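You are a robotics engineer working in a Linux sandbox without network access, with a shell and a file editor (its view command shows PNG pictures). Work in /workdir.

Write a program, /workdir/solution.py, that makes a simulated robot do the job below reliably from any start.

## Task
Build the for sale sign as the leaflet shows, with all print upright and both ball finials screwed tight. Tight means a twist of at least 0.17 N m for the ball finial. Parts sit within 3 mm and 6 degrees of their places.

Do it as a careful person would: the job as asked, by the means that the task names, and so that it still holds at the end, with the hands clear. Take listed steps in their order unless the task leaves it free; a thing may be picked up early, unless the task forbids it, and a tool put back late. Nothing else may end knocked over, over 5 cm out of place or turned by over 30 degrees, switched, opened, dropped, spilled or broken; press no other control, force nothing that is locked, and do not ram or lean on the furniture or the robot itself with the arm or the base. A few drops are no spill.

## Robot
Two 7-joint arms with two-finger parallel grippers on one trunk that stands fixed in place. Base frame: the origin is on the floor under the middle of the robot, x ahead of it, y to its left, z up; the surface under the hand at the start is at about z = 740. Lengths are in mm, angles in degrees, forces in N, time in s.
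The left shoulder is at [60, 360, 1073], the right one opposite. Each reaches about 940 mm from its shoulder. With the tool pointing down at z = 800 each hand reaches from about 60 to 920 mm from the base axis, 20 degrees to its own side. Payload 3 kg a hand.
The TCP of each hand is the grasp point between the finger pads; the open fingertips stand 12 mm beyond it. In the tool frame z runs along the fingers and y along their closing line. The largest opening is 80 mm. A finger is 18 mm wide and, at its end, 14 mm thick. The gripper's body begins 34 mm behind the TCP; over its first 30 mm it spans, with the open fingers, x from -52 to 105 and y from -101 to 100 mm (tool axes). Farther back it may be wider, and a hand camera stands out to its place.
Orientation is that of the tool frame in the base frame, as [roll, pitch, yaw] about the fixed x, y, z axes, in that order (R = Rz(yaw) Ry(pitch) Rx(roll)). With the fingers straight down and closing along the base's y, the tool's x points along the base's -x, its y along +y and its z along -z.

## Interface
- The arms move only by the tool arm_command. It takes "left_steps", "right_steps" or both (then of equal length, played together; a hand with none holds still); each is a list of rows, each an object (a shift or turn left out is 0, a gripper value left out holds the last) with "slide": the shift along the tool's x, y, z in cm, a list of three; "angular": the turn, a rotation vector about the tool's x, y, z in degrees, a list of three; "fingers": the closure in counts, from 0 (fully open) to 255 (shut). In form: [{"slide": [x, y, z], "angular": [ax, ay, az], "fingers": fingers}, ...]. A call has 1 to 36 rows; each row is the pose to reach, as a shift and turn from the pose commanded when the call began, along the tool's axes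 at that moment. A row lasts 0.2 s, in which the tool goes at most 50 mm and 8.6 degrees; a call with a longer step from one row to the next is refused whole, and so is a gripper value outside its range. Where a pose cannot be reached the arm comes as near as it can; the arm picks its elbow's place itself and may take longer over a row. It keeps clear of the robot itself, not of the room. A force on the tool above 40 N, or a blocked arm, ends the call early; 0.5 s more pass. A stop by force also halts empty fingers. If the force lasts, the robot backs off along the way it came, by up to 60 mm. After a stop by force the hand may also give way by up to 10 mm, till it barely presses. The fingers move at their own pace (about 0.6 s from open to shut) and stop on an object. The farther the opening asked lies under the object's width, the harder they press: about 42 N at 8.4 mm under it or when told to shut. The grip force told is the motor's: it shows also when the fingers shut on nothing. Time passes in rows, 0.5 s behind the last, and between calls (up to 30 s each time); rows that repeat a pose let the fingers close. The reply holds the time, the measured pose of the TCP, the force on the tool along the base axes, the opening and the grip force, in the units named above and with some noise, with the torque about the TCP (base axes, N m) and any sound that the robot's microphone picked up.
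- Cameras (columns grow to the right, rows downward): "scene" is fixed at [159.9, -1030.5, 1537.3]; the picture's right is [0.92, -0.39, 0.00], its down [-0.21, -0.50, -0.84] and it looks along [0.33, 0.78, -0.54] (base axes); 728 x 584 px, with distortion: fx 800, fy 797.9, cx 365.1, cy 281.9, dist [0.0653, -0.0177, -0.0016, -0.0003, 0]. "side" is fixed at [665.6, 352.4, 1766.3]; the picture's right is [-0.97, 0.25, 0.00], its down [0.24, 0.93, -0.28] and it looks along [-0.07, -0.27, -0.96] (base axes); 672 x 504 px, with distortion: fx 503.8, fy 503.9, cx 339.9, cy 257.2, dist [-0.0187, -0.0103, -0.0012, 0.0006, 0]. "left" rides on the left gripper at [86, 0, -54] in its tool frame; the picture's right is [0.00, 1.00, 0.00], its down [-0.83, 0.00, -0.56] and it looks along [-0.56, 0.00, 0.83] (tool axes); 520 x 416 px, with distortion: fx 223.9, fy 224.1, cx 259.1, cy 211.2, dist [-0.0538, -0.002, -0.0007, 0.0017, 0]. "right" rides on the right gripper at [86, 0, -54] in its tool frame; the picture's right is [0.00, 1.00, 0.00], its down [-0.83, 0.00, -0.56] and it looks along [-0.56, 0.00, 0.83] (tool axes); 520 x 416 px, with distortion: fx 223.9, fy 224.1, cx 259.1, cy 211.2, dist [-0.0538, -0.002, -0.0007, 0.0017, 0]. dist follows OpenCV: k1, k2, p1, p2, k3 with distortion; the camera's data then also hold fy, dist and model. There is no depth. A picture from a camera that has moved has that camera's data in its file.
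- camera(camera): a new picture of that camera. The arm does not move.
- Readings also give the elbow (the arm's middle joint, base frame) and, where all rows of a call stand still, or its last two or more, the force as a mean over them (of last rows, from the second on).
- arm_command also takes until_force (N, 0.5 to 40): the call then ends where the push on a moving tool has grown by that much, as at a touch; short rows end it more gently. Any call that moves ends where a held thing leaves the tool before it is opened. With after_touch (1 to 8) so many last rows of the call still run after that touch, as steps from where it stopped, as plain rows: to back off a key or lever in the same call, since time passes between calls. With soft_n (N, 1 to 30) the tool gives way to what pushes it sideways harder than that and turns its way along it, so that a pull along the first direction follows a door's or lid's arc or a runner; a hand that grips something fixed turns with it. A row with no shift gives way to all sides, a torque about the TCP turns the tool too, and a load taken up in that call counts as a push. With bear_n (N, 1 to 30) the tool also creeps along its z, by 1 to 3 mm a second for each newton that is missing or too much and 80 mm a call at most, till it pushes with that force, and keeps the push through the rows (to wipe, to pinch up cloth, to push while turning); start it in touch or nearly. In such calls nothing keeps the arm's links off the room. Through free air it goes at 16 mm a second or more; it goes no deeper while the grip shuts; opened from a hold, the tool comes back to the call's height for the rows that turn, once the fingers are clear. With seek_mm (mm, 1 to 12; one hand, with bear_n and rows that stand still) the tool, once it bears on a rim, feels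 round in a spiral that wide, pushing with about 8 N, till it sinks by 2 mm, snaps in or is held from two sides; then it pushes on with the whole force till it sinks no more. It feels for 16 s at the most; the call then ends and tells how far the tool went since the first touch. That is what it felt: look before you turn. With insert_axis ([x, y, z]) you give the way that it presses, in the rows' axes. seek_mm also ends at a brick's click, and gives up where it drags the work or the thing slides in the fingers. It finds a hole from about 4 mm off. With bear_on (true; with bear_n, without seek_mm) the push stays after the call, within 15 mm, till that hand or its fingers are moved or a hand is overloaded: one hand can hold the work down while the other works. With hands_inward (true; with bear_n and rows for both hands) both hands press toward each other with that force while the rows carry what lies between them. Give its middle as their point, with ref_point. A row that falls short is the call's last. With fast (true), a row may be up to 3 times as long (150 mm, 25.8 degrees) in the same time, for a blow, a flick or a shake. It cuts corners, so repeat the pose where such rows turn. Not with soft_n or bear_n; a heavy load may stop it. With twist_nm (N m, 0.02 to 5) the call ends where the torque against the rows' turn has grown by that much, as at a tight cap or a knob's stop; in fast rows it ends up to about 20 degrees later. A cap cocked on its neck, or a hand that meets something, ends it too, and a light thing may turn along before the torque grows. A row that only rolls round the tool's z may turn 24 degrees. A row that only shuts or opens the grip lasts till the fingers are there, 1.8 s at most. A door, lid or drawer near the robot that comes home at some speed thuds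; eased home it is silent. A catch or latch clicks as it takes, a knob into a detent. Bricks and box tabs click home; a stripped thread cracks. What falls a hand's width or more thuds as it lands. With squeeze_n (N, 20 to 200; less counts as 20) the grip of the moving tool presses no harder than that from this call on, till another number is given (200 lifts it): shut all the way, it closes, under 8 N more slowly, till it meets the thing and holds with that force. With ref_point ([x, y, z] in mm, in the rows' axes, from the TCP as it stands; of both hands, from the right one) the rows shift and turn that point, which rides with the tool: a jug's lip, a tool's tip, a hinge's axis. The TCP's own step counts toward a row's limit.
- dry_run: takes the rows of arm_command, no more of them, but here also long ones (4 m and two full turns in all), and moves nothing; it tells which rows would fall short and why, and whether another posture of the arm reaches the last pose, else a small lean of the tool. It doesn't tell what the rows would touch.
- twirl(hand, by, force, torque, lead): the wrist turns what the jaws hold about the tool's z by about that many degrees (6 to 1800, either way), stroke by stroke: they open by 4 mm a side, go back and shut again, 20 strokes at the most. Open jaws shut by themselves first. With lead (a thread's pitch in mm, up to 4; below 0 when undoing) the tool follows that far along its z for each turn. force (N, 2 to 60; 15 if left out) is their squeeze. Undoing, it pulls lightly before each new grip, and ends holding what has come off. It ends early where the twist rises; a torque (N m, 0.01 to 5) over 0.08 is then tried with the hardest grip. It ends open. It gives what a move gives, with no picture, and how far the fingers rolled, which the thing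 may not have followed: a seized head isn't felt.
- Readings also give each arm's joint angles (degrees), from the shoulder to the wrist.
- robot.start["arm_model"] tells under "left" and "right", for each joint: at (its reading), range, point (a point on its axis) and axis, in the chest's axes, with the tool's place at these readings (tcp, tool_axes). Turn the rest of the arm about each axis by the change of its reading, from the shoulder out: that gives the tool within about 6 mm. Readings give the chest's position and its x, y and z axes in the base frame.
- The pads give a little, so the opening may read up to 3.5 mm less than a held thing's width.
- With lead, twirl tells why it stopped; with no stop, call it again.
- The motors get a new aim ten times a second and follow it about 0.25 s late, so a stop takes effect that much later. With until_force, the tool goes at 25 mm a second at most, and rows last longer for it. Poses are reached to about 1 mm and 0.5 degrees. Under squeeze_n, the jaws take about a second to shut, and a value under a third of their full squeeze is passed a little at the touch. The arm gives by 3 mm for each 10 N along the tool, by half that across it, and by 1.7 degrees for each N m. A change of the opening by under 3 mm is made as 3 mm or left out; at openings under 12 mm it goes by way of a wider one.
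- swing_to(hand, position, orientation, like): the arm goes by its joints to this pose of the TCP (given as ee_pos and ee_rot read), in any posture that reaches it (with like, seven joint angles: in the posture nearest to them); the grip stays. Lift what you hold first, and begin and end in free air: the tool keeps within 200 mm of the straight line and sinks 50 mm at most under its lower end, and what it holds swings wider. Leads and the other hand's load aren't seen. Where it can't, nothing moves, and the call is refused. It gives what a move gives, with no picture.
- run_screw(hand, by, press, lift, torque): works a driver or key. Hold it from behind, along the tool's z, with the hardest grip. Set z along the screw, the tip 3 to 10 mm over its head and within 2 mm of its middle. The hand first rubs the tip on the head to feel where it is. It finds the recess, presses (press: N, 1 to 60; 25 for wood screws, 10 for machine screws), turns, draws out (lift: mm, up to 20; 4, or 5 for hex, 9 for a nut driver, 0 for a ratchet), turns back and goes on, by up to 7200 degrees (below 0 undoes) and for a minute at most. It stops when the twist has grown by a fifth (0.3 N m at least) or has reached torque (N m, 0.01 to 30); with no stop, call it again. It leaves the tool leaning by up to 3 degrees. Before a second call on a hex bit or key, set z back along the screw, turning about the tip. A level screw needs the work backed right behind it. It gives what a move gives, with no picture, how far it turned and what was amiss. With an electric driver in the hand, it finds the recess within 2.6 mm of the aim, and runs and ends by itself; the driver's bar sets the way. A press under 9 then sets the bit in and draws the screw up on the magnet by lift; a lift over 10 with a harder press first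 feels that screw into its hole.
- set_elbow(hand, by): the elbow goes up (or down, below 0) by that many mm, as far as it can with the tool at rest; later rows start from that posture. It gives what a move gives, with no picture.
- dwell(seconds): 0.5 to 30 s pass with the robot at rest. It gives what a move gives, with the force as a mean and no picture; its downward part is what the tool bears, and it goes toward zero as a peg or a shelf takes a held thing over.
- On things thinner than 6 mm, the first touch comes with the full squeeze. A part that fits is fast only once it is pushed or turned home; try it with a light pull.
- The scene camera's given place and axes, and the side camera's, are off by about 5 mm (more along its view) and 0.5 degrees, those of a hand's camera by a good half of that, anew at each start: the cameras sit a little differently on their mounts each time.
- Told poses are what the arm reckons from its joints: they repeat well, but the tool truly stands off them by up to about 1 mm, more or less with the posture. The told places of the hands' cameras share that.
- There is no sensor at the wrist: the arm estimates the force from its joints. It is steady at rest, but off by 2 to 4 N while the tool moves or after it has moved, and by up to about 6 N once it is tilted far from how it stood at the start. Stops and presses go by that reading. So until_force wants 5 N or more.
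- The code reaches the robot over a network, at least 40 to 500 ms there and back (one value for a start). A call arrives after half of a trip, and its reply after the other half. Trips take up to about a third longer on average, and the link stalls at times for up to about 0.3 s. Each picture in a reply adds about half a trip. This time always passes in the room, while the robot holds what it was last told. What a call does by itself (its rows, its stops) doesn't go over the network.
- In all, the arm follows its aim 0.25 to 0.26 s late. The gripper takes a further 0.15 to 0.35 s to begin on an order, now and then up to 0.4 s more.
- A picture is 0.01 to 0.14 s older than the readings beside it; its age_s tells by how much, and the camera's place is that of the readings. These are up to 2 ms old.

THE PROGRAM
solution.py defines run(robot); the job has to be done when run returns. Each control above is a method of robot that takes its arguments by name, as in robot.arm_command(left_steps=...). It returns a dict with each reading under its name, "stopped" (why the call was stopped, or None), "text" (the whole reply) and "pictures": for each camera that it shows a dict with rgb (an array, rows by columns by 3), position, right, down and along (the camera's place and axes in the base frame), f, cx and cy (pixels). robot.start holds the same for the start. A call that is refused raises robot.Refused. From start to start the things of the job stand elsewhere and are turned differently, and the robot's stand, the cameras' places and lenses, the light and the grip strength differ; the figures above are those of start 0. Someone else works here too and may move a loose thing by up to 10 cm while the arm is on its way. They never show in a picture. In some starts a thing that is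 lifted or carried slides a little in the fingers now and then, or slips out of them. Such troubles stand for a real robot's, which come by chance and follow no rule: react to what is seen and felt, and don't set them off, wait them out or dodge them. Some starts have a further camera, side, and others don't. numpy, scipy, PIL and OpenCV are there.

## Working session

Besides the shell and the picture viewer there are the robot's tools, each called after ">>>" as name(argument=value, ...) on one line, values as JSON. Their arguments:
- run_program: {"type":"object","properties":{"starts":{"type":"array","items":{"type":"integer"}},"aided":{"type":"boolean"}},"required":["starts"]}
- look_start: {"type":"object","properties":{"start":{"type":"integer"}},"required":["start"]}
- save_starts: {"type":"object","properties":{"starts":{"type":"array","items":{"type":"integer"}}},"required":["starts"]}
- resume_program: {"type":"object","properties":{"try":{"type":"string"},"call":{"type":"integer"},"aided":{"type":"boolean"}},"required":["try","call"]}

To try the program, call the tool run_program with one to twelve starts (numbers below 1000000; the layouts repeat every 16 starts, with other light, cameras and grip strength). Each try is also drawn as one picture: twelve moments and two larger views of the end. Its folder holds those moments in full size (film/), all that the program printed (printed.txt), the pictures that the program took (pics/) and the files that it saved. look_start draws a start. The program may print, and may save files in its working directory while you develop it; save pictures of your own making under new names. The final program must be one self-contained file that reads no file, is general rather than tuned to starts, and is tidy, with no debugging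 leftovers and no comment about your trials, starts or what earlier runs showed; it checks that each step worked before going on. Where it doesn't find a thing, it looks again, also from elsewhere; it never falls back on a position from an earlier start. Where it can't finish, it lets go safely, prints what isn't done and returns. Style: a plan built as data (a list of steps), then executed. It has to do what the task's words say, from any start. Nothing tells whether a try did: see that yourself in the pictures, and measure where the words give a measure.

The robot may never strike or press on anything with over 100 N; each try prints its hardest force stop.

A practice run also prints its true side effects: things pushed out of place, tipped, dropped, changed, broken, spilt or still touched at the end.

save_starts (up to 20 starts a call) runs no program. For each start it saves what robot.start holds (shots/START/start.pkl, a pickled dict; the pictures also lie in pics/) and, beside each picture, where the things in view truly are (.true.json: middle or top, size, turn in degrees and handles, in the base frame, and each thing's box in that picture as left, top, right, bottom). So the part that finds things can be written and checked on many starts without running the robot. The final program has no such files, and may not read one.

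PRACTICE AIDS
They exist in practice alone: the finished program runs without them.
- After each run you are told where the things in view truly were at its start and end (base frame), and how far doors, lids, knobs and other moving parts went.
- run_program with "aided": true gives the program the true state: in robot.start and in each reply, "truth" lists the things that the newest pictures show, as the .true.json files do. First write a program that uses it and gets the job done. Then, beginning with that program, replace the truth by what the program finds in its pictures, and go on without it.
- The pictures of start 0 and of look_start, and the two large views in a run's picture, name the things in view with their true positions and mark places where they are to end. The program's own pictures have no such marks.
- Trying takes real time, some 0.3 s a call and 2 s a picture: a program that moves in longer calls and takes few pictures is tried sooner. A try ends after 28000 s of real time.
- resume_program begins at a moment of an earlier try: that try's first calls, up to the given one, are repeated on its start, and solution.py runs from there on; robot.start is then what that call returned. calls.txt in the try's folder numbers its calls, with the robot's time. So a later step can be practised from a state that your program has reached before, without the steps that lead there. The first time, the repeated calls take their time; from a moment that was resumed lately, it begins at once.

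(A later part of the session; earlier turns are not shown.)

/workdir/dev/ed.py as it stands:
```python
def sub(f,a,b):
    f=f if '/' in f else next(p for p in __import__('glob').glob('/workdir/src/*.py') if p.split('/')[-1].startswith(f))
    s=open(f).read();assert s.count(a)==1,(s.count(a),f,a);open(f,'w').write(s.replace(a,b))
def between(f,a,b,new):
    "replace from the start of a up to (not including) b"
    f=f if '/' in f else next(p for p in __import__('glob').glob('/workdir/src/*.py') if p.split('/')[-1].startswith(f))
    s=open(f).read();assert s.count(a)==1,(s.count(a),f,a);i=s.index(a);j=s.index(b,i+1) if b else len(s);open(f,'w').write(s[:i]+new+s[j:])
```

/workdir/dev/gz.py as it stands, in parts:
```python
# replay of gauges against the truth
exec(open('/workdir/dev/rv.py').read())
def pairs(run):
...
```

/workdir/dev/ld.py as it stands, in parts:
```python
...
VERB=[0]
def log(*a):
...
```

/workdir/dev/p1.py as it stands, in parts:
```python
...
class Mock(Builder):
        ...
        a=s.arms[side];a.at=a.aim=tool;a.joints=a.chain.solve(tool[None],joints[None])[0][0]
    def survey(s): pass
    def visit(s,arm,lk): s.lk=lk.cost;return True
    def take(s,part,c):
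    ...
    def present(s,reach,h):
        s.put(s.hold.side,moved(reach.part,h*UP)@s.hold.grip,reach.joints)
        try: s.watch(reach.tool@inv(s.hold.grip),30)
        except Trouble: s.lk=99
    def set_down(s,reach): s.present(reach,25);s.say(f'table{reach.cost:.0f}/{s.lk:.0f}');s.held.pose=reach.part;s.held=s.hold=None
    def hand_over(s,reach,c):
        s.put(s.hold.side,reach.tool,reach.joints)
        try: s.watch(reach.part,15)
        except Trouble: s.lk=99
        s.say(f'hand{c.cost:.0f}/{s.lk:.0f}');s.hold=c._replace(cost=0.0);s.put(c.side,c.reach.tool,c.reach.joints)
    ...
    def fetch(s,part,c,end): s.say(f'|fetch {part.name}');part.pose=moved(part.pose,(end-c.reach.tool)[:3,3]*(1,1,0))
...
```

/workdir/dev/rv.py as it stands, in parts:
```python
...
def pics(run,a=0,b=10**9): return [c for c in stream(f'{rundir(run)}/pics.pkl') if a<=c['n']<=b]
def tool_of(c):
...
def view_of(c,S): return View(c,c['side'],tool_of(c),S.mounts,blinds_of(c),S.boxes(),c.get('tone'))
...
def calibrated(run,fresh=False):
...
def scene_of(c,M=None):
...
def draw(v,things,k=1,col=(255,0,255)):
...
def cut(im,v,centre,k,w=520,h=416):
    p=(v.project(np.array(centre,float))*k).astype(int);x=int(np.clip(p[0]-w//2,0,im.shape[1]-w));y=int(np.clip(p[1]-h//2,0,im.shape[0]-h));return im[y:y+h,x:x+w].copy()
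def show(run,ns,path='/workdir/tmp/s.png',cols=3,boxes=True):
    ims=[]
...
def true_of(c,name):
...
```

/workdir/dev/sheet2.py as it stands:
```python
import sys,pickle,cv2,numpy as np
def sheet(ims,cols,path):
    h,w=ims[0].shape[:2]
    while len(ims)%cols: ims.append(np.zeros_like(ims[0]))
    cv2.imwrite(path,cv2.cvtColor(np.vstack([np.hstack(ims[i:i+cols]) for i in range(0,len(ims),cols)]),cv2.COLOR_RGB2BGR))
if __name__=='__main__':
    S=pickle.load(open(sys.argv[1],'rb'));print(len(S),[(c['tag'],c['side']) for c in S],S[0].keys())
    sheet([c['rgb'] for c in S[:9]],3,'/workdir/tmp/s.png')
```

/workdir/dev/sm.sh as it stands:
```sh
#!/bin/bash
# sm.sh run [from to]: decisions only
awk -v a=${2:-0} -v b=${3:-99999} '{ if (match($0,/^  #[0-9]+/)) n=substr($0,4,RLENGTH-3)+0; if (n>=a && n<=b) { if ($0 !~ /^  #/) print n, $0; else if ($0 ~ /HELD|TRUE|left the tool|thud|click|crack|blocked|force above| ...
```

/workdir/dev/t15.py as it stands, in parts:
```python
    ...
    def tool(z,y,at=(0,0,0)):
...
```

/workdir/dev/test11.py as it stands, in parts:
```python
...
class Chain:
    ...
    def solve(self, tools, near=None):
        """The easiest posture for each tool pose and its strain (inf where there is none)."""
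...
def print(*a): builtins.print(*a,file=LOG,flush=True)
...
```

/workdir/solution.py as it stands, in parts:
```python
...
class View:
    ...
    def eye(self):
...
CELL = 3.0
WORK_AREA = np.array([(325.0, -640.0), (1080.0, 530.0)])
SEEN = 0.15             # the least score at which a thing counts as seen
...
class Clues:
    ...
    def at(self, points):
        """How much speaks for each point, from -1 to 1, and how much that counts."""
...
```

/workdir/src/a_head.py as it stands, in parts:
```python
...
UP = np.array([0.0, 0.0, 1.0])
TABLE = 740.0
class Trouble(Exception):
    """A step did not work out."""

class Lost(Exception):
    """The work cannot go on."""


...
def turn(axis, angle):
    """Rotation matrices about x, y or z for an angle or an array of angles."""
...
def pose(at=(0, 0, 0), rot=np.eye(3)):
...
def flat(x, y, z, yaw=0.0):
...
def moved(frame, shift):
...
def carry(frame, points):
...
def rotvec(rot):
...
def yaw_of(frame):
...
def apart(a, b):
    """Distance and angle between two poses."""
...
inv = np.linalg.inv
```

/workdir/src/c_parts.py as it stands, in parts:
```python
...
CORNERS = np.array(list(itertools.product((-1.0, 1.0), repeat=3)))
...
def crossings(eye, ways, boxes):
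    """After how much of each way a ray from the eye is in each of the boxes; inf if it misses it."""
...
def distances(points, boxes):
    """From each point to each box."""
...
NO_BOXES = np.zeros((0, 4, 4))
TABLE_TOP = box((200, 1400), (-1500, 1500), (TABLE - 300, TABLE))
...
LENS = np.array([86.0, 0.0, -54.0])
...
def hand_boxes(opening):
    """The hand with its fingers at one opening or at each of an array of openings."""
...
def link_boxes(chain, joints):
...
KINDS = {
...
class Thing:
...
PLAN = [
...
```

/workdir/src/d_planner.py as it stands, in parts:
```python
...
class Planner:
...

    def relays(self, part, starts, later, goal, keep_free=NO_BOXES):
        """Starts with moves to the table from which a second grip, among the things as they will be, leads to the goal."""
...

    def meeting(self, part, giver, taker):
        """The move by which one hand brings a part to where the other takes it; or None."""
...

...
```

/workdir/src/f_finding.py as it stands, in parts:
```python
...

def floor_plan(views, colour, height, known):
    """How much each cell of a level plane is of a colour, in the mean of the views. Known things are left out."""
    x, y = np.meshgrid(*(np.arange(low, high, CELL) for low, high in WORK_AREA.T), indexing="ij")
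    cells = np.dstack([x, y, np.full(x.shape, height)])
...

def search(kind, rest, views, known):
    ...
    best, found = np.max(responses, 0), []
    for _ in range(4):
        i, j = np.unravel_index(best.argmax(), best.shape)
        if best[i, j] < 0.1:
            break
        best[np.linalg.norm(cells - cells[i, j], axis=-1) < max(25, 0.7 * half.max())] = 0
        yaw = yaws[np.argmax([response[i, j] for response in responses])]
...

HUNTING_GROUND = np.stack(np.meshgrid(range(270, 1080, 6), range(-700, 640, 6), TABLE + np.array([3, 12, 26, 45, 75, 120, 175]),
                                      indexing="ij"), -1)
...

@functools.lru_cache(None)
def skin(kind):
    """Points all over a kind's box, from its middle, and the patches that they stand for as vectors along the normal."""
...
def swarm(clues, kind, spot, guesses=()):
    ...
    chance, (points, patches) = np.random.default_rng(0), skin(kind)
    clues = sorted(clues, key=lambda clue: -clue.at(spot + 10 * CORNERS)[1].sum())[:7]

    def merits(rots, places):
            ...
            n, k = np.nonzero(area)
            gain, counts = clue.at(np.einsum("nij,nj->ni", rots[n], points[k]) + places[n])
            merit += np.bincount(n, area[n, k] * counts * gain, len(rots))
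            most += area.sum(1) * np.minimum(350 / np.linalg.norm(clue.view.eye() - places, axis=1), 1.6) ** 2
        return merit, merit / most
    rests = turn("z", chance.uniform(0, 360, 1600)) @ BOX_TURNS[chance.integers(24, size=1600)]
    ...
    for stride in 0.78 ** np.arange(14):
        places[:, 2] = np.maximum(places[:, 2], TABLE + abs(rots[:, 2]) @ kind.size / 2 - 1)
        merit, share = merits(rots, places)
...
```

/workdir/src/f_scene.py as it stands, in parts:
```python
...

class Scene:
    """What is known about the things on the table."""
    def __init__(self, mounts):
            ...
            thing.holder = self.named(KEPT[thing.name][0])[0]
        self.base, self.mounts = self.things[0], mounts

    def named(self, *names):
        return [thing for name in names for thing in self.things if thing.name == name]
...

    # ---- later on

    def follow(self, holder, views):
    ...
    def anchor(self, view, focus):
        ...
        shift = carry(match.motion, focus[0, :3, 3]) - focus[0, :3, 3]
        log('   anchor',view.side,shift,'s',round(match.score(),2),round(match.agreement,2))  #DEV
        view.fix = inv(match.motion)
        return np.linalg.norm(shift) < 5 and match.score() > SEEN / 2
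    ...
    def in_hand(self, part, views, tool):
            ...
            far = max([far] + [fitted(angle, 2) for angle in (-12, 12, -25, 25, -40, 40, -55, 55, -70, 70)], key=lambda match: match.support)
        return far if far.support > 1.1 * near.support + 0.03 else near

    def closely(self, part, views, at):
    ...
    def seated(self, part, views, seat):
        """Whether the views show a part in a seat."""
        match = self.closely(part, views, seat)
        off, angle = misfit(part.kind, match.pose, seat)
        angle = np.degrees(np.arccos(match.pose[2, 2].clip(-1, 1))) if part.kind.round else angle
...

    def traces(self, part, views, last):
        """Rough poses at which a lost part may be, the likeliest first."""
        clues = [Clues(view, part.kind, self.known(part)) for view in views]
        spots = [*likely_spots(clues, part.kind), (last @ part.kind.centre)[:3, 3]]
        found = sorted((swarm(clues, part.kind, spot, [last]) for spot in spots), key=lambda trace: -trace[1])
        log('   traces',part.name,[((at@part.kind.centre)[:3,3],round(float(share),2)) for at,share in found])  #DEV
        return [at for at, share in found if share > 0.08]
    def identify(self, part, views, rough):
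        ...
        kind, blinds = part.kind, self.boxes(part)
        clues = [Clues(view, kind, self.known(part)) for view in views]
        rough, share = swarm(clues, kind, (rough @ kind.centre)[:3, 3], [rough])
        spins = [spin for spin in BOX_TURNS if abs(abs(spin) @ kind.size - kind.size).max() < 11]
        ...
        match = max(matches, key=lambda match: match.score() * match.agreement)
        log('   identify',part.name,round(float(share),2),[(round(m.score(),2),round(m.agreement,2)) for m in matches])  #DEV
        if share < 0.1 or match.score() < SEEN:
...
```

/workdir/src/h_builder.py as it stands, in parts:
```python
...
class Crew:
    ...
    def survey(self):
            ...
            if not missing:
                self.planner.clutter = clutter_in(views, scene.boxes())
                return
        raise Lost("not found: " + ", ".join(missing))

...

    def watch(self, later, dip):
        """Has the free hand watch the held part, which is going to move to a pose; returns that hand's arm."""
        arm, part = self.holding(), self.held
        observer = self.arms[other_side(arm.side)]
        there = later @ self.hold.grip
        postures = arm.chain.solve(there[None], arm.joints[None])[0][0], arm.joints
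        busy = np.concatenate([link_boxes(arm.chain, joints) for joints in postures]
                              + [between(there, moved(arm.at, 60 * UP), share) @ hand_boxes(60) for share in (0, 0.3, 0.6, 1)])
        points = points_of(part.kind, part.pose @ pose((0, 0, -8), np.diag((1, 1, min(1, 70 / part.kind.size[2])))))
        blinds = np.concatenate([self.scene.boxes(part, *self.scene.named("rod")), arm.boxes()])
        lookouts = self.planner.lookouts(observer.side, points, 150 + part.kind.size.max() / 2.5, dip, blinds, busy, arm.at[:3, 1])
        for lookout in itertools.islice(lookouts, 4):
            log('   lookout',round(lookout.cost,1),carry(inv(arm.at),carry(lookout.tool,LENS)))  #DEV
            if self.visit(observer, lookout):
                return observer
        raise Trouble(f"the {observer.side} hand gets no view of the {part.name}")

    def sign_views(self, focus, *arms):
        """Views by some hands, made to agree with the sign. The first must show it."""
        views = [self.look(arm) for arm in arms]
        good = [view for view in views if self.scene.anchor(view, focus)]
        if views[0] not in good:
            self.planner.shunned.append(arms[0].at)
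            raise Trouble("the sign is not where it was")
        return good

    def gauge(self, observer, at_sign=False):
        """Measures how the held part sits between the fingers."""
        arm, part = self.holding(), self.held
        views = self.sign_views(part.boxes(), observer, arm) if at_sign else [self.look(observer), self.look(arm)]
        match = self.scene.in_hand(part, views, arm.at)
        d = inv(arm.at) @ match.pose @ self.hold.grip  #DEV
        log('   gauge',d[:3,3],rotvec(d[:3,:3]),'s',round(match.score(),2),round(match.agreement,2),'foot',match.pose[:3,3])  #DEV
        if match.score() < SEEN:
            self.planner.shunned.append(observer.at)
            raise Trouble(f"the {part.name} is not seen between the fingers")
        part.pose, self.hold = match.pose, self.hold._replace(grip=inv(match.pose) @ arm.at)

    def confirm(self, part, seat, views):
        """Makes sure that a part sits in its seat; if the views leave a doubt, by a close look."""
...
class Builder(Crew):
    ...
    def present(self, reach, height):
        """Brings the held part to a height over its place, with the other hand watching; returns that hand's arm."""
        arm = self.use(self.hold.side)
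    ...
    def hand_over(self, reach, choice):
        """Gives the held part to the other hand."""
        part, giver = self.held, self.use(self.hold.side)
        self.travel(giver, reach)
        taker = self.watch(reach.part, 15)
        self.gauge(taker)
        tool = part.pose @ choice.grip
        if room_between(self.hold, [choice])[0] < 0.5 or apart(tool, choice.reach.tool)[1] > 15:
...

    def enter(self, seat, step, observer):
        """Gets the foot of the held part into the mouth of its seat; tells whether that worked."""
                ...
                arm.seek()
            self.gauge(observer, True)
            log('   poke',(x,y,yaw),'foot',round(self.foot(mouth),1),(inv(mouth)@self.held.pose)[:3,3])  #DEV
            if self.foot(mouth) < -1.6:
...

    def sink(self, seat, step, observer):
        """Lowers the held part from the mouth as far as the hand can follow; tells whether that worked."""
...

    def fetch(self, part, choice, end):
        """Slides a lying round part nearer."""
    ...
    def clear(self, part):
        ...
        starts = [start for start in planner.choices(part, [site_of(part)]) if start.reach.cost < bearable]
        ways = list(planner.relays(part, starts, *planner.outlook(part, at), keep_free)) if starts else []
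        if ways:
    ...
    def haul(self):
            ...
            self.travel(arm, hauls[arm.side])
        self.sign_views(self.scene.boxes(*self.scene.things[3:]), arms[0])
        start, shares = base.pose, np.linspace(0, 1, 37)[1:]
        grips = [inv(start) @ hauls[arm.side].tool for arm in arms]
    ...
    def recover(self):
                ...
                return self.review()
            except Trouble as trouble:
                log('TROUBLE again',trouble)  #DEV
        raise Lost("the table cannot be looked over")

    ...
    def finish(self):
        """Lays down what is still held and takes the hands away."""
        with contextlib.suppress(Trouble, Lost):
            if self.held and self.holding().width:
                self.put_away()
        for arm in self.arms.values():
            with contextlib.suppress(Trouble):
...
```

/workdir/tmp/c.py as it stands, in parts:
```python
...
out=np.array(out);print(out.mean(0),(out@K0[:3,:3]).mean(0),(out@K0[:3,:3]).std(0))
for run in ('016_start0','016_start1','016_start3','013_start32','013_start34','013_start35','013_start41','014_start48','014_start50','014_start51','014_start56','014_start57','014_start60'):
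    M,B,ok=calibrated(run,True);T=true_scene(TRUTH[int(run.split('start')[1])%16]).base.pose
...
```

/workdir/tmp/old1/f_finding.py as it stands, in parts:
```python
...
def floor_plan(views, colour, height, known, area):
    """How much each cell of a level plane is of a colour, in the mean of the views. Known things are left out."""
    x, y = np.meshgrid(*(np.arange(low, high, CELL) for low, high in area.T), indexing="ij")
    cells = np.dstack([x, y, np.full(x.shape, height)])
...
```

```bash
cd /workdir; cat > /tmp/e1.py <<'EOF'
exec(open('/workdir/dev/ed.py').read())
sub('a_','''class Lost(Exception):''','''class Shifted(Trouble):
    """The held part sits differently between the fingers, so that its way has to be planned anew."""


class Lost(Exception):''')
between('h_','    def watch(self, later, dip):','    def confirm(self','''    def watch(self, later, dip):
        """Has the free hand watch the held part, which is going to move to a pose. Returns the arms that see it."""
        arm, part = self.holding(), self.held
        observer = self.arms[other_side(arm.side)]
        there = later @ self.hold.grip
        postures = arm.chain.solve(there[None], arm.joints[None])[0][0], arm.joints
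        busy = np.concatenate([link_boxes(arm.chain, joints) for joints in postures]
                              + [between(there, moved(arm.at, 60 * UP), share) @ hand_boxes(60) for share in (0, 0.3, 0.6, 1)])
        points = points_of(part.kind, part.pose @ pose((0, 0, -8), np.diag((1, 1, min(1, 70 / part.kind.size[2])))))
        blinds = np.concatenate([self.scene.boxes(part, *self.scene.named("rod")), arm.boxes()])
        for distance in 150 + part.kind.size.max() / 2.5, 330:
            lookouts = self.planner.lookouts(observer.side, points, distance, dip + distance // 300 * 15, blinds, busy, arm.at[:3, 1])
            for lookout in itertools.islice(lookouts, 4):
                log('   lookout',round(lookout.cost,1),carry(inv(arm.at),carry(lookout.tool,LENS)))  #DEV
                if self.visit(observer, lookout):
                    return [observer, arm]
        self.park(observer)
        return [arm]

    def sign_views(self, focus, arms):
        """Views by some hands that show the sign, made to agree with it."""
        return [view for view in map(self.look, arms) if self.scene.anchor(view, focus)]

    def gauge(self, watchers, at_sign=False):
        """Measures how the held part sits between the fingers."""
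        arm, part, before = self.holding(), self.held, self.hold.grip
        views = self.sign_views(part.boxes(), watchers) if at_sign else [self.look(watcher) for watcher in watchers]
        match = self.scene.in_hand(part, views, arm.at) if views else None
        if not match or match.score() < SEEN:
            self.planner.shunned += [watcher.at for watcher in watchers]
            raise Trouble(f"the {part.name} is not seen between the fingers" if views else "the sign is not where it was")
        d = inv(arm.at) @ match.pose @ self.hold.grip  #DEV
        log('   gauge',d[:3,3],rotvec(d[:3,:3]),'s',round(match.score(),2),round(match.agreement,2),round(match.support,2),'views',len(views))  #DEV
        part.pose, self.hold = match.pose, self.hold._replace(grip=inv(match.pose) @ arm.at)
        if max(apart(before, self.hold.grip)) > 7:
            raise Shifted(f"the {part.name} has slid between the fingers")

''')
sub('h_','''with the other hand watching; returns that hand's arm."""''','''with the other hand watching. Returns the arms that see it."""''')
sub('h_','''        part, giver = self.held, self.use(self.hold.side)
        self.travel(giver, reach)
        taker = self.watch(reach.part, 15)
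        self.gauge(taker)
''','''        part, giver, taker = self.held, self.use(self.hold.side), self.arms[choice.side]
        self.travel(giver, reach)
        self.gauge(self.watch(reach.part, 15))
''')
sub('h_','def enter(self, seat, step, observer):','def enter(self, seat, step, watchers):')
sub('h_','''            self.gauge(observer, True)
            log('   poke\'''','''            self.gauge(watchers, True)
            log('   poke\'''')
between('h_','    def sink(self, seat, step, observer):','    def fetch(self','''    def sink(self, seat, step):
        """Lowers the held part from the mouth as far as the hand can follow; tells whether that worked."""
        arm, height = self.holding(), self.headroom(seat, step)
        if height is None:
            return False
        end = moved(seat, height * UP) @ self.hold.grip
        for x, y, yaw in NUDGES[1:9]:
            way = (end - arm.at)[2, 3]
            if way > -12 or arm.lift(way + 8, until_force=7):
                arm.lift((end - arm.at)[2, 3] - 2.5 * (height == 0), 2, until_force=6)
            left = (arm.at - end)[2, 3]
            log('   sink','left',round(left,1),'height',round(height,1))  #DEV
            if left < 2.2:
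                return True
            if step.feel:
                arm.seek()
            else:
                arm.go(seat @ flat(x, y, height + left + 1.5, yaw) @ self.hold.grip, 1.5, until_force=10)
        return False

    def insert(self, reach, step):
        """Puts the held part into its seat and lets go of it."""
        part, arm, seat = self.held, self.holding(), reach.part
        watchers = self.present(reach, step.depth + 14)
        self.gauge(watchers, True)
        if self.headroom(seat, step) is None:
            return
        arm.ease_to(moved(seat, (step.depth + 7) * UP) @ self.hold.grip)
        self.gauge(watchers, True)
        if not (self.enter(seat, step, watchers) and self.sink(seat, step)):
            self.planner.shunned.append(reach.tool)
            raise Trouble(f"the {part.name} does not go in")
        self.let_go()
        part.pose = seat
        views = self.sign_views(part.boxes(), watchers)
        self.rise(watchers[0])
        if not self.confirm(part, seat, views):
            self.lose(part)
            raise Trouble(f"the {part.name} does not sit in its seat")
        part.fitted, part.steps = True, (step,)

''')
sub('h_','''        self.sign_views(self.scene.boxes(*self.scene.things[3:]), arms[0])
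''','''        if not self.sign_views(self.scene.boxes(*self.scene.things[3:]), arms):
            raise Trouble("the base is not where it was")
''')
sub('h_','''            except Trouble as trouble:
                log('TROUBLE',trouble)  #DEV
''','''            except Shifted:
                log('SHIFTED')  #DEV
                pass
            except Trouble as trouble:
                log('TROUBLE',trouble)  #DEV
''')
sub('h_','''        with contextlib.suppress(Trouble, Lost):
            if self.held and self.holding().width:
                self.put_away()
''','''        for _ in range(4):
            with contextlib.suppress(Trouble, Lost):
                if self.held and self.holding().width:
                    self.put_away()
''')
sub('f_s','''        match = self.closely(part, views, seat)
        off, angle''','''        near = self.match(part, views, np.full(6, 0.6), seat, seat @ part.kind.centre).snap()
        match = preferred(near, self.closely(part, views, seat))
        off, angle''')
sub('f_s','''round(match.agreement,2))  #DEV
        return match.score() > SEEN and off''','''round(match.agreement,2),'near',round(near.support,2),round(match.support,2))  #DEV
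        return match.score() > SEEN and off''')
sub('f_s','''        return far if far.support > 1.1 * near.support + 0.03 else near
''','''        return preferred(near, far)
''')
sub('f_s','''class Scene:''','''def preferred(expected, rival):
    """The expected match, unless its rival fits clearly better."""
    return rival if rival.support > 1.1 * expected.support + 0.03 else expected


class Scene:''')
sub('/workdir/dev/p1.py','''        try: s.watch(reach.tool@inv(s.hold.grip),30)
        except Trouble: s.lk=99''','''        if len(s.watch(reach.tool@inv(s.hold.grip),30))<2: s.lk=99''')
sub('/workdir/dev/p1.py','''        try: s.watch(reach.part,15)
        except Trouble: s.lk=99''','''        if len(s.watch(reach.part,15))<2: s.lk=99''')
sub('/workdir/dev/p1.py','''    def survey(s): pass''','''    def survey(s): pass
    def park(s,a): pass''')
EOF
python3 /tmp/e1.py; (timeout 500 python3 dev/p1.py 7 5 > tmp/p7.txt 2>&1 &  timeout 500 python3 dev/p1.py 8 13 2 > tmp/p8.txt 2>&1; wait); cut -c1-900 tmp/p7.txt tmp/p8.txt
```

```text
7 site[24s] |post r1 seat0t0/5 |post r1 seat0t0/5 |fetch finial |fetch finial |fetch finial |fetch finial |fetch finial |fetch finial |fetch finial |fetch finial |fetch finial |fetch finial |fetch finial |fetch finial |fetch finial |fetch finial |fetch finial |fetch finial |fetch finial |fetch finial |fetch finial |fetch finial |fetch finial |fetch finial |fetch finial |fetch finial[11s] |fetch finial[8s] LOST a step makes no headway 141
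5 site[48s] |HAUL [-60.   0.] 15 True |post r1 seat0t14/5 |post r1 seat1t22/5 |strip l47[8s] seat20t60/4 |panel l0 seat0t7/5 |rail r1 seat0t0/5 |finia r7 seat2t45/8 scrr0 |finia r7 seat3t60/7 scrr0 |plate l0 seat0t7/6 |orang r6 seat2t7/8 |teal  r10 seat3t37/19 |green r4 seat2t22/11 |holde l9 seat5t37/8 |pack r34 table0/10 |pack l9 seat4t45/8 |pen r3 seat2t22/5 92
8 site[21s] |post r1 seat0t0/5 |post r3 seat1t37/3 |strip l47 seat19t60/3 |panel l0 seat0t0/6 |rail l1 seat0t0/4 |finia r9 seat3t60/6 scrr0 |finia r11 seat4t60/7 scrl0 |plate l0 seat0t0/7 |orang l3 seat0t14/11 |teal  l5 seat2t45/7 |green l0 seat0t15/14 |holde l5 seat2t37/8 |pack r15 seat3t45/5 |pen r0 seat0t0/5 53
13 site[38s] |HAUL [  0. -60.] 0 True |post r1 seat0t0/5 |post r1 seat0t0/7 |strip l47 seat20t60/4 |panel r0 seat0t0/6 |rail r1 seat0t0/7 |finia r7[10s] seat2t45/8 scrl0 |finia l34[8s] hand3/6 seat0t0/11 scrr0 |plate r0 seat0t0/9 |orang r8 seat4t7/10 |teal  r59[9s] seat26t0/11 |green r1 seat1t22/11 |holde l31 table0/7 |holde l6 seat2t45/9 |pack l8 seat2t45/9 |pen r1 seat0t15/5 102
2 site[17s] |post r1 seat0t0/4 |post r1 seat0t0/4 |strip l47[6s] seat20t60/4 |panel l0 seat0t0/6 |rail l1 seat0t0/4 |finia r8[16s] seat2t45/9 scrr0 |finia l36[10s] hand4/6 seat3t59/8 scrl0 |plate l0 seat0t0/6 |orang l3 seat0t0/10 |teal  l6 seat2t45/7 |green l1 seat0t15/12 |holde r5 seat2t37/6 |pack l42 seat4t15/7 |pen r0 seat0t7/7 86
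```

```bash
cd /workdir; cat > /tmp/t7.py <<'EOF'
__name__='x'
exec(open('/workdir/dev/p1.py').read())
B=Mock(7);VERB[0]=1
for t in B.scene.things:
    if t.pose is not None: print(t.name,t.middle()[:2],round(yaw_of(t.pose)),end='; ')
def fetch(part,c,end):
    part.pose=moved(part.pose,(end-c.reach.tool)[:3,3]*(1,1,0));P=B.planner
    print('fetch',c.side,round(c.cost),part.middle(),'ease',P.ease(part),'n',len(P.choices(part,[site_of(part)])))
    B.n+=1
    if B.n>5: raise Lost('x')
B.n=0;B.fetch=fetch
try: B.build()
except Lost: pass
EOF
python3 /tmp/t7.py
```

```text
base [ 654. -118.] -89; rod [692.5 -29.3] -89; rod [ 695.5 -205.3] -89; rack [726.5 231.5] -85; stand [ 766. -451.] -93; post [ 769. -391.] -93; post [ 762. -510.] -93; strip [756. 234.] -85; panel [815. 239.] -85; rail [462.  65.] -88; finial [ 580. -453.] -99; finial [ 944. -315.] 48; plate [696. 229.] -85; orange tile [636. 224.] -85; teal tile [631. 283.] -85; green tile [641. 164.] -85; holder [ 482. -162.] 26; pack [ 483. -386.] 27; pen [ 766. -451.] -93; SITE [0. 0.] 0.0
AWKWARD ['finial']
MOVE ('seat', 0, 0, None)
   lookout 4.7 [ 58.4 234.4  26.5]
MOVE ('seat', 0, 0, None)
   lookout 4.6 [ -4.2 241.5  26.5]
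fetch right 22 [ 894.1 -317.5  752. ] ease 6.535351479646661 n 30
fetch right 7 [ 844.1 -320.1  752. ] ease 1.0190677242568404 n 188
fetch right 3 [ 794.2 -322.6  752. ] ease 2.3474437277396962 n 220
fetch right 6 [ 744.3 -325.2  752. ] ease 0.264952432938694 n 328
fetch right 5 [ 694.3 -327.7  752. ] ease 0.005765043700156625 n 378
fetch right 3 [ 644.4 -330.3  752. ] ease 0.022287320677007658 n 372
```

```bash
cd /workdir; cat > /tmp/e2.py <<'EOF'
exec(open('/workdir/dev/ed.py').read())
between('d_','    def relays(self','    def meeting(self','''    def relays(self, part, starts, later, goal, keep_free=NO_BOXES, detour=np.inf):
        """Starts with moves to the table from which a second grip, among the things as they will be, leads to the goal.

        detour: the cost of a place from which no single grip does.
        """
        twin = later.things[self.things.index(part)]
        ends = later.choices(twin, [goal])
        rests = [np.eye(3)] * part.kind.stands + [turn("y", 90)] * part.kind.round
        for site in self.open_sites(part, rests, keep_free):
            rest = min((end.cost + way.cost for end, way in later.with_grips(twin, ends, site)), default=detour)
            if rest < np.inf:
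                for start, way in self.with_grips(part, starts, site):
                    yield start, Move(REGRIP_COST + way.cost + rest, "table", way)

''')
sub('h_','''*planner.outlook(part, at), keep_free)) if starts''','''*planner.outlook(part, at), keep_free, 2 * REGRIP_COST)) if starts''')
EOF
python3 /tmp/e2.py; (timeout 550 python3 dev/p1.py 7 1 10 4 > tmp/p7.txt 2>&1 &  timeout 550 python3 dev/p1.py 6 12 9 > tmp/p8.txt 2>&1; wait); cut -c1-900 tmp/p7.txt tmp/p8.txt
```

```text
7 site[17s] |post r1 seat0t0/5 |post r1 seat0t0/5 |fetch finial |finia r9 table2/10 |strip l47[7s] seat20t60/4 |panel l0 seat0t7/4 |rail r1 seat0t0/7 |finia l7 seat2t45/8 scrr0 |finia r7 seat2t45/7 scrl0 |plate l0 seat0t7/5 |orang l4 seat0t0/10 |teal  l6 seat2t45/7 |green l0 seat0t15/12 |holde r7 seat2t29/7 |pack r8 seat2t37/6 |pen r0 seat0t7/7 61
1 site[55s] |holde r0 table0/5 |HAUL [-90.  30.] -15 True |finia r12[7s] table0/12 |post r1 seat0t0/6 |post r1 seat0t0/5 |strip l47[6s] seat20t60/4 |panel l1 seat0t15/3 |rail r1 seat0t0/5 |finia r7[9s] seat2t52/8 scrr0 |finia l13 seat5t60/6 scrr0 |plate l0 seat0t0/7 |orang l3 seat0t0/14 |teal  l6 seat2t45/7 |green l0 seat0t15/23 |holde r5 seat2t37/7 |pack r8 seat3t37/6 |pen r0 seat0t7/6 105
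10 site[22s] |rail r1 table0/3 |HAUL [-120.   30.] 0 True |fetch finial |finia r6[9s] table0/11 |post r1 seat0t7/4 |post r1 seat0t14/5 |strip l49 seat18t45/4 |panel l15 seat1t29/3 |rail r1 seat0t0/5 |finia l7[8s] seat3t52/8 scrr0 |finia r37[8s] hand4/5[7s] seat3t60/7 scrl0 |plate l0 seat0t0/7 |orang l3 seat0t0/11 |teal  l6 seat2t45/9 |green l1 seat0t15/10 |holde r9 seat3t52/6 |pack r60 seat4t0/10 |pen r0 seat0t7/9 90
4 site[120s] |HAUL [ 0. 30.] 30 True |post r1 seat0t7/5 |post r1 seat0t0/5 |strip l47[8s] seat19t60/4 |panel l0 seat0t0/3 |rail r1 seat0t0/4 |finia r7 seat3t60/8 scrl0 |finia r7 seat3t60/7 scrr0 |plate l0 seat0t0/5 |orang l3 seat0t0/21 |teal  l5 seat2t45/12 |green l0 seat0t15/9 |holde r18 seat8t45/4 |pack r12 seat7t45/5 |pen r0 seat0t0/4 163
6 site[73s] |HAUL [-60.   0.] 0 True |post r1 seat1t22/5 |post r1 seat0t14/5 |strip l47[7s] seat19t60/7 |panel l0 seat0t0/5 |rail r1 seat0t0/4 |finia r36[13s] hand4/6 seat3t59/10 scrl0 |finia l36[8s] hand4/6 seat3t59/7 scrr0 |plate l0 seat0t0/6 |orang l5 seat3t7/11 |teal  l12 seat7t37/11 |green r0 seat0t15/26 |holde l6 seat2t37/6 |pack r33 seat15t7/10 |pen r32 hand4/2 seat3t60/7 146
12 site[31s] |HAUL [-60. -30.] 15 True |post r1 seat0t0/5 |post r1 seat0t0/5 |strip l47[7s] seat20t60/3 |panel l0 seat0t0/3 |rail l1 seat0t0/3 |finia r7 seat2t52/9 scrl0 |finia l8 seat2t45/8 scrl0 |plate l0 seat0t0/5 |orang l3 seat0t0/22 |teal  l7 seat3t37/15 |green l1 seat0t15/21 |holde r31 seat6t15/6 |pack r12 seat7t45/4 |pen r0 seat0t0/7 74
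9 site[17s] |post r1 seat0t0/4 |post r1 seat0t0/4 |strip l47[6s] seat20t60/4 |panel l0 seat0t0/5 |rail l1 seat0t0/4 |finia r7 seat2t45/9 scrr0 |finia r19 seat3t60/8 scrr0 |plate r0 seat0t0/8 |orang l3 seat0t0/10 |teal  l6 seat2t45/8 |green r0 seat0t15/11 |holde r6 seat2t37/6 |pack r7 seat2t45/6 |pen r0 seat0t7/7 49
```

```bash
cd /workdir; cat > /tmp/t8.py <<'EOF'
exec(open('/workdir/dev/rv.py').read())
run='016_start0';P=pics(run,71,96);M=calibrated(run)[0];S=scene_of(P[-1],M)
h=S.named('holder')[0];h.pose=None
V=[view_of(c,S) for c in P];print(len(V),[true_of(c,'holder') for c in P if true_of(c,'holder')][0])
cl=[Clues(v,h.kind,S.known(h)) for v in V]
p=np.array([762,-107,752.]);o=np.argsort([np.linalg.norm(v.eye()-p)+1e3*(not v.sees(v.project(p[None]))[0]) for v in V])[:3]
ims=[]
for i in o: ims.append(cut(draw(V[i],[],2),V[i],p,2,400,300))
for i in o: ims.append(cut(cv2.resize(np.dstack([(cl[i].gain*127+128).astype(np.uint8)]*3),None,fx=2,fy=2),V[i],p,2,400,300))
sheet(ims,3,'/workdir/tmp/s.png')
EOF
python3 /tmp/t8.py
```

```text
12 [{'name': 'card holder', 'centre': [762.0, -107.0, 752.0], 'size': [99.0, 24.0, 34.0], 'yaw': 3.0, 'tilt': 90, 'foot_top_z': [740.0, 764.0]}]
```

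View /workdir/tmp/s.png

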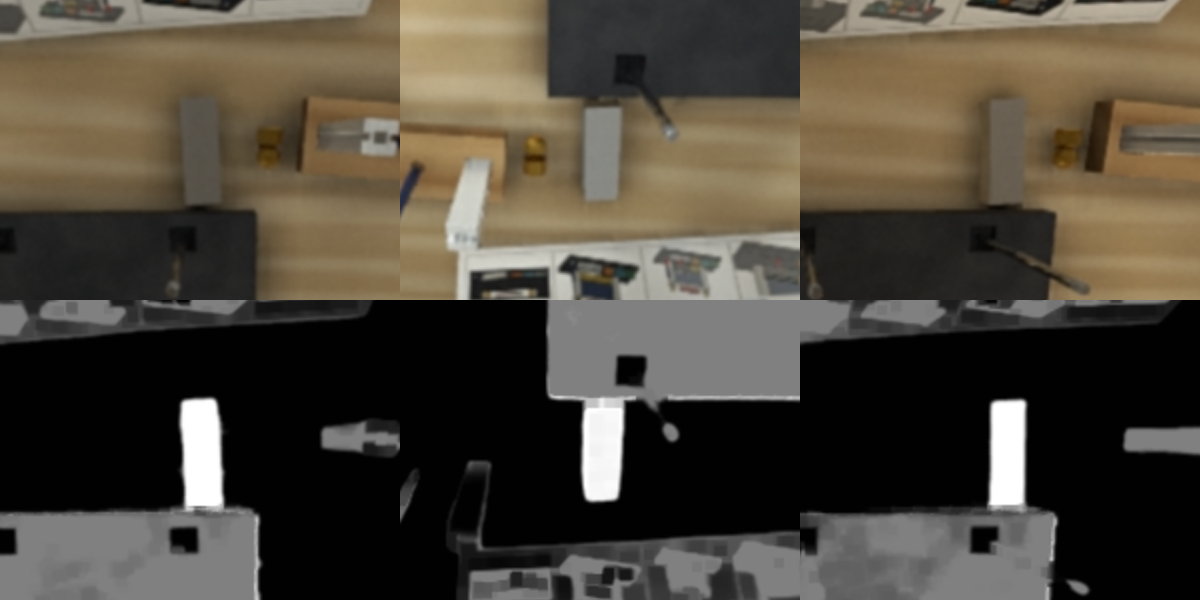

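```bash
cd /workdir; cat > /tmp/e3.py <<'EOF'
exec(open('/workdir/dev/ed.py').read())
sub('f_f','def floor_plan(views, colour, height, known):','def floor_plan(views, colour, height, known, area=WORK_AREA):')
sub('f_f','for low, high in WORK_AREA.T), indexing','for low, high in area.T), indexing')
between('f_f','HUNTING_GROUND = np.stack','@functools.lru_cache(None)\ndef skin','''WIDE_AREA = np.array([(270.0, -700.0), (1080.0, 640.0)])
HUNTING_GROUND = np.stack(np.meshgrid(*(np.arange(low, high, 6) for low, high in WIDE_AREA.T),
                                      TABLE + np.array([3, 12, 26, 45, 75, 120, 175]), indexing="ij"), -1)
BOX_TURNS = Rotation.create_group("O").as_matrix().round()


def backdrop(views, colour, known):
    """The cells of the table's plane at which a colour shows that belongs to none of the known things."""
    seen = ndimage.binary_opening(floor_plan(views, colour, TABLE, known, WIDE_AREA)[1] > 0.2, iterations=2)
    return np.float32(ndimage.binary_dilation(seen, iterations=5))


class Clues:
    """What one view says for and against a lost part's being at some points. Its colour's `backdrop` says nothing."""

    def __init__(self, view, kind, known, backdrop):
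        def enlarged(values):
            return cv2.resize(np.float32(values), view.free.shape[::-1], interpolation=cv2.INTER_NEAREST)
        self.view, rays = view, view.rays(3)
        owners = [thing for thing in known for _ in thing.kind.boxes]
        depths = crossings(view.eye(), rays, np.concatenate([TABLE_TOP[None]] + [thing.boxes() for thing in known]))
        depth, nearest = depths.min(-1).clip(0, 9999), depths.argmin(-1)
        cells = np.float32(((view.eye() + rays * depth[..., None])[..., :2] - WIDE_AREA[0]) / CELL)
        explained = enlarged((nearest == 0) * cv2.remap(backdrop, cells[..., 1], cells[..., 0], cv2.INTER_NEAREST, borderValue=1))
        for index, thing in enumerate(owners, 1):
            plain = thing.name in ("base", "rack", "stand")
            cover = cv2.dilate(enlarged(nearest == index), np.ones((5, 5)))
            explained = np.maximum(explained, cover * (view.colour(thing.kind.colour) if plain else 1))
        tint = cv2.morphologyEx(cv2.blur(view.colour(kind.colour), (2, 2)), cv2.MORPH_CLOSE, np.ones((5, 5)))
        self.gain = np.float32((tint * (1 - explained) - (1 - tint)) * view.free)
        self.depth = enlarged(depth) * view.free

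    def at(self, points):
        """How much speaks for each point, from -1 to 1, and whether it is in sight."""
        pixels, far = self.view.project(points), np.linalg.norm(points - self.view.eye(), axis=-1)
        shown = far < self.view.sample(self.depth, pixels, cv2.INTER_NEAREST) + 4
        return shown * self.view.sample(self.gain, pixels), shown

    def weight(self, points):
        return np.minimum(350 / np.linalg.norm(points - self.view.eye(), axis=-1), 1.6) ** 2


def likely_spots(clues, kind, supports, count=4):
    """The points at which most speaks for a lost part, on the table or on some supporting boxes."""
    total, weight = 0.0, 0.3
    for clue in clues:
        (gain, shown), counts = clue.at(HUNTING_GROUND), clue.weight(HUNTING_GROUND)
        total, weight = total + counts * gain.clip(-0.4), weight + counts * shown
    spread = np.clip(np.sort(kind.size)[1] / 14, 1, 3)
    heat = ndimage.gaussian_filter((total / weight).clip(0) ** 2, (spread, spread, 0))
    warm = heat > 0.003
    heat[warm] *= distances(HUNTING_GROUND[warm], supports).min(-1) < kind.size.max() / 2
    for _ in range(count):
        spot = HUNTING_GROUND.reshape(-1, 3)[heat.argmax()]
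        if heat.max() > 0.003:
            yield spot
        heat[np.linalg.norm((HUNTING_GROUND - spot)[..., :2], axis=-1) < 25 + kind.size.max() / 2] = 0


''')
sub('f_f','''    clues = sorted(clues, key=lambda clue: -clue.at(spot + 10 * CORNERS)[1].sum())[:7]''','''    clues = sorted(clues, key=lambda clue: -clue.weight(spot) * clue.at(spot + 10 * CORNERS)[1].sum())[:7]''')
sub('f_f','''            gain, counts = clue.at(np.einsum("nij,nj->ni", rots[n], points[k]) + places[n])
            merit += np.bincount(n, area[n, k] * counts * gain, len(rots))
            most += area.sum(1) * np.minimum(350 / np.linalg.norm(clue.view.eye() - places, axis=1), 1.6) ** 2
''','''            gain = clue.at(np.einsum("nij,nj->ni", rots[n], points[k]) + places[n])[0]
            merit += clue.weight(spot) * np.bincount(n, area[n, k] * gain, len(rots))
            most += clue.weight(spot) * area.sum(1)
''')
sub('f_f','''        places[:, 2] = np.maximum(places''','''        places = spot + (places - spot).clip(-15 - kind.size.max() / 2, 15 + kind.size.max() / 2)
        places[:, 2] = np.maximum(places''')
sub('f_s','''        self.base, self.mounts = self.things[0], mounts
''','''        self.base, self.mounts = self.things[0], mounts
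        self.backdrops = {}     # for each colour of the parts, where else it shows
''')
sub('f_s','''    # ---- later on
''','''    def note_backdrops(self, views):
        self.backdrops = {colour: backdrop(views, colour, self.boxes()) for colour in {KINDS[step.part].colour for step in PLAN}}

    # ---- later on
''')
sub('f_s','''    def traces(self, part, views, last):
        """Rough poses at which a lost part may be, the likeliest first."""
        clues = [Clues(view, part.kind, self.known(part)) for view in views]
        spots = [*likely_spots(clues, part.kind), (last @ part.kind.centre)[:3, 3]]
        found = sorted((swarm(clues, part.kind, spot, [last]) for spot in spots), key=lambda trace: -trace[1])
''','''    def clues(self, part, views):
        return [Clues(view, part.kind, self.known(part), self.backdrops[part.kind.colour]) for view in views]

    def traces(self, part, views, last):
        """Rough poses at which a lost part may be, the likeliest first."""
        clues = self.clues(part, views)
        found = [swarm(clues, part.kind, (last @ part.kind.centre)[:3, 3], [last])]
        found += [swarm(clues, part.kind, spot) for spot in likely_spots(clues, part.kind, np.r_[[TABLE_TOP], self.boxes(part)])]
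        found.sort(key=lambda trace: -trace[1])
''')
sub('f_s','''        clues = [Clues(view, kind, self.known(part)) for view in views]
        rough, share = swarm(clues, kind,''','''        rough, share = swarm(self.clues(part, views), kind,''')
sub('f_s','''[(round(m.score(),2),round(m.agreement,2)) for m in matches])''','''[(round(m.score(),2),round(m.support,2)) for m in matches])''')
sub('h_','''                self.planner.clutter = clutter_in(views, scene.boxes())
''','''                self.planner.clutter = clutter_in(views, scene.boxes())
                scene.note_backdrops(views)
''')
EOF
python3 /tmp/e3.py; for r in 016_start0 016_start1 016_start3; do echo $r; dev/sm.sh $r | grep -E "traces|TROUBLE|SURVEY" | cut -c1-70 | head -24 | awk '{printf "%s %s %s %s %s| ", $1,$2,$3,$4,$5}'; echo; done
```

```text
016_start0
54 SURVEY missing [] {'left':| 67 TROUBLE the part has| 96 traces holder [(([942. ,| 343 TROUBLE the panel does| 348 TROUBLE again the panel| 389 traces panel [(([233.5, 642.| 389 traces holder [(([731.2, 581.1,| 477 traces panel [(([250.3, 620.| 500 traces holder [(([724.4, 601.8,| 573 traces panel [(([250.5, 620.1,| 598 traces holder [(([719.5, 596.3,| 
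016_start1
52 SURVEY missing [] {'left':| 323 TROUBLE the panel does| 492 TROUBLE the finial does| 520 TROUBLE the left hand| 540 TROUBLE the left hand| 560 TROUBLE the left hand| 580 TROUBLE the left hand| 600 TROUBLE the left hand| 620 TROUBLE the left hand| 640 TROUBLE the left hand| 660 TROUBLE the left hand| 
016_start3
54 SURVEY missing [] {'left':| 68 TROUBLE the part has| 108 traces post [(([704.2, 12.2,| 121 traces pack [(([947.2, 555.3,| 406 TROUBLE the finial is| 435 traces finial [(([675.6, -419.4,| 472 TROUBLE the sign is| 477 TROUBLE again the part| 505 traces finial [(([358.4, -582.7,| 529 traces finial [(([358.4, -582.7,| 557 traces finial [(([358.4, -582.7,| 
```

```bash
cd /workdir; cat > dev/tr.py <<'EOF'
# tr.py RUN name:n ... : traces from the tour views before call n
exec(open('/workdir/dev/rv.py').read())
def backs(run,M):
    A=pics(run,0,80);first=next(c for c in A if c['belief'][-1][1] is not None);S=scene_of(first,M)
    S.note_backdrops([view_of(c,S) for c in A if c['n']<first['n']]);return S.backdrops
if __name__=='__main__':
  run=sys.argv[1];M=None if 'mounts' in pics(run,0,9)[0] else calibrated(run)[0];B=backs(run,M)
  for a in sys.argv[2:]:
    name,n=a.split(':');n=int(n);P=[c for c in pics(run,n-60,n) if tool_of(c)[2,3]>1075 and c['last'][c['side']+'_opening']>79][-12:];S=scene_of(P[-1],M);S.backdrops=B
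    part=next((t for t in S.named(name) if t.pose is None),S.named(name)[0]);part.pose=None
    last=[p for c in pics(run,0,n) for t,(nm,p,*_) in zip(S.things,c['belief']) if t is part and p is not None][-1]
    V=[view_of(c,S) for c in P];t0=time.time();VERB[0]=1;S.traces(part,V,last)
    print('    TRUE',{(tuple(t['centre']),t['tilt']) for c in P for t in true_of(c,name)},round(time.time()-t0),'s')
EOF
python3 dev/tr.py 016_start0 holder:96 panel:389 | sed 's/array//g' & python3 dev/tr.py 016_start3 post:108 pack:108 finial:435 finial:505 | sed 's/array//g'; wait
```

```text
   traces holder [(([662.6, 408. , 809.3]), 0.17), (([ 779. , -244. ,  751.1]), -0.02), (([ 742.3, -142.1,  821.5]), -0.17), (([753.6, 261.7, 792.6]), -0.2), (([655.9, -95.5, 792.3]), -0.35)]
    TRUE {((762.0, -107.0, 752.0), 90)} 9 s
   traces panel [(([726.7, 160. , 958. ]), -0.06), (([680.9,  73. , 819.2]), -0.47)]
    TRUE {((678.0, -1.0, 842.0), 0)} 6 s
   traces post [(([741.9, 274.2, 843.7]), 0.18), (([461.9,  24.6, 807. ]), 0.03), (([ 479. , -106.4,  806.5]), -0.16), (([ 542.5, -218.4,  822.8]), -0.18), (([ 768.4, -378.3,  809.5]), -0.47)]
    TRUE {((834.0, -263.0, 816.0), 0), ((667.0, 18.0, 752.0), 90)} 8 s
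   traces pack [(([749. , 290.7, 812. ]), 0.13), (([463.6,   8.5, 751.8]), 0.03), (([ 524.5, -140.6,  749.5]), 0.02), (([381. , -62.9, 783. ]), -0.01), (([657. , -54.2, 790.9]), -0.32)]
    TRUE {((725.0, -3.0, 747.0), 90)} 10 s
   traces finial [(([ 799.9, -313.7,  752.4]), 0.02), (([520.8,  11.3, 751.2]), -0.17), (([ 651.5, -559.3,  763.3]), -0.24), (([ 580.7, -409. ,  786.5]), -0.57)]
    TRUE {((673.0, -421.0, 752.0), 92), ((706.0, -257.0, 752.0), 92)} 5 s
   traces finial [(([ 791.1, -316.2,  753. ]), 0.02), (([430.9,  63.3, 974.2]), -0.15), (([526.7,  38.7, 751. ]), -0.17), (([492.4, 107.3, 751.1]), -0.19), (([ 653.7, -561.2,  765.7]), -0.25)]
    TRUE {((-685.0, -1503.0, 12.0), 92), ((-701.0, -1245.0, 12.0), 92), ((-248.0, -1156.0, 12.0), 92), ((673.0, -421.0, 752.0), 92), ((-619.0, -1578.0, 12.0), 92)} 5 s
```

```bash
cd /workdir; cat > /tmp/t8.py <<'EOF'
__name__='x'
exec(open('/workdir/dev/tr.py').read())
run='016_start0';P=pics(run,71,96);M=calibrated(run)[0];S=scene_of(P[-1],M);S.backdrops=backs(run,M)
h=S.named('holder')[0];h.pose=None
V=[view_of(c,S) for c in P];cl=S.clues(h,V);p=np.array([762,-107,760.])
print([(round(float(c.at(p[None])[0][0]),1),int(c.at(p[None])[1][0])) for c in cl])
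print([(t.name,t.middle()) for t in S.known()][:8])
ims=[np.dstack([(S.backdrops[k][::-1,::-1]*255).astype(np.uint8)]*3) for k in ('grey','white','gold','navy')]
sheet(ims,2,'/workdir/tmp/s.png')
EOF
python3 /tmp/t8.py
```

```text
[(1.0, 1), (1.0, 1), (0.9, 1), (1.0, 1), (1.0, 1), (1.0, 1), (0.8, 1), (0.7, 1), (0.6, 1), (0.8, 1), (1.0, 1), (1.0, 1)]
[('base', array([636.7,  -2.4, 752. ])), ('rod', array([676. ,  85.9, 835. ])), ('rod', array([677.4, -90.1, 835. ])), ('rack', array([687.5, 334. , 750. ])), ('stand', array([ 770.6, -288.8,  754. ])), ('leaflet', array([947. , -49.9, 870.4])), ('post', array([ 774.5, -228.9,  816.5])), ('post', array([ 766.6, -348.6,  816.5]))]
```

View /workdir/tmp/s.png

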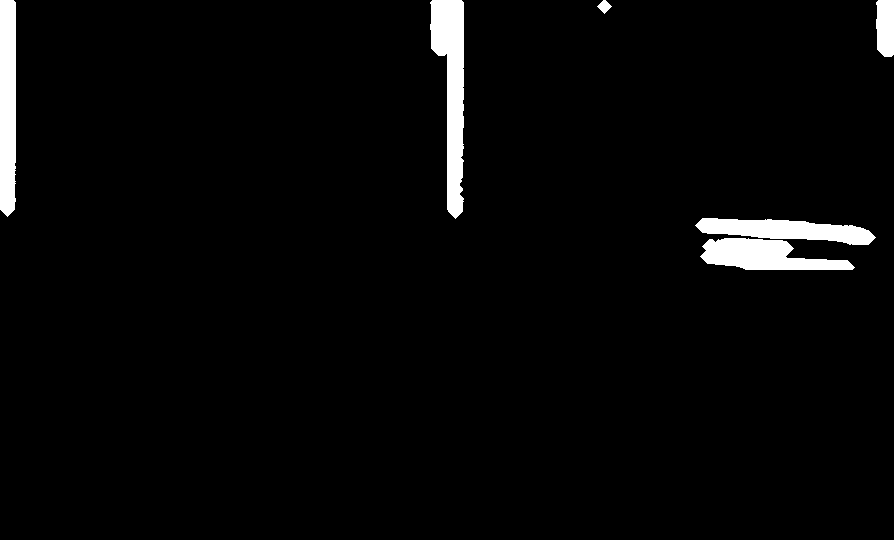

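```bash
cd /workdir; sed -i "s/M=None if 'mounts' in pics(run,0,9)\[0\] else calibrated(run)\[0\]/M=calibrated(run)[0] if run<'017' else None/" dev/tr.py; python3 dev/tr.py 016_start0 holder:96 panel:389 | sed 's/array//g' | cut -c1-150 & python3 dev/tr.py 016_start3 post:108 pack:108 finial:435 finial:505 | sed 's/array//g' | cut -c1-150; wait
```

```text
   traces holder [(([ 758.5, -107.6,  754.5]), 0.75), (([ 763.5, -107.2,  753.8]), 0.73), (([ 758.6, -108.1,  755.3]), 0.73), (([246.7, 623.2, 793.1])
    TRUE {((762.0, -107.0, 752.0), 90)} 9 s
   traces panel [(([242.3, 647.5, 836.6]), 0.01), (([678.9,  13.6, 847.1]), -0.03), (([678.8,  13.5, 847.1]), -0.03), (([679.2, -15.4, 846.9]), -0.03)
    TRUE {((678.0, -1.0, 842.0), 0)} 9 s
   traces post [(([666. ,  16.9, 756. ]), 0.77), (([665.7,  17.3, 757. ]), 0.77), (([708.9,  15.8, 755.8]), 0.59), (([242.5, 617.8, 809.8]), 0.01), ((
    TRUE {((834.0, -263.0, 816.0), 0), ((667.0, 18.0, 752.0), 90)} 8 s
   traces pack [(([721.9,  -4.5, 750.3]), 0.88), (([721.4,  -4. , 749.1]), 0.88), (([721.8,  -4. , 750.3]), 0.87), (([699.3,  11.6, 750.8]), 0.81), ((
    TRUE {((725.0, -3.0, 747.0), 90)} 10 s
   traces finial [(([ 674.6, -419.2,  752. ]), 0.34), (([ 670.5, -419.9,  755.2]), 0.29), (([ 643.9, -409. ,  786.5]), -0.72)]
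    TRUE {((673.0, -421.0, 752.0), 92), ((706.0, -257.0, 752.0), 92)} 4 s
   traces finial [(([439.8,  41.8, 915.2]), -0.38)]
    TRUE {((-685.0, -1503.0, 12.0), 92), ((-701.0, -1245.0, 12.0), 92), ((-248.0, -1156.0, 12.0), 92), ((673.0, -421.0, 752.0), 92), ((-619.0, -1578.0
```

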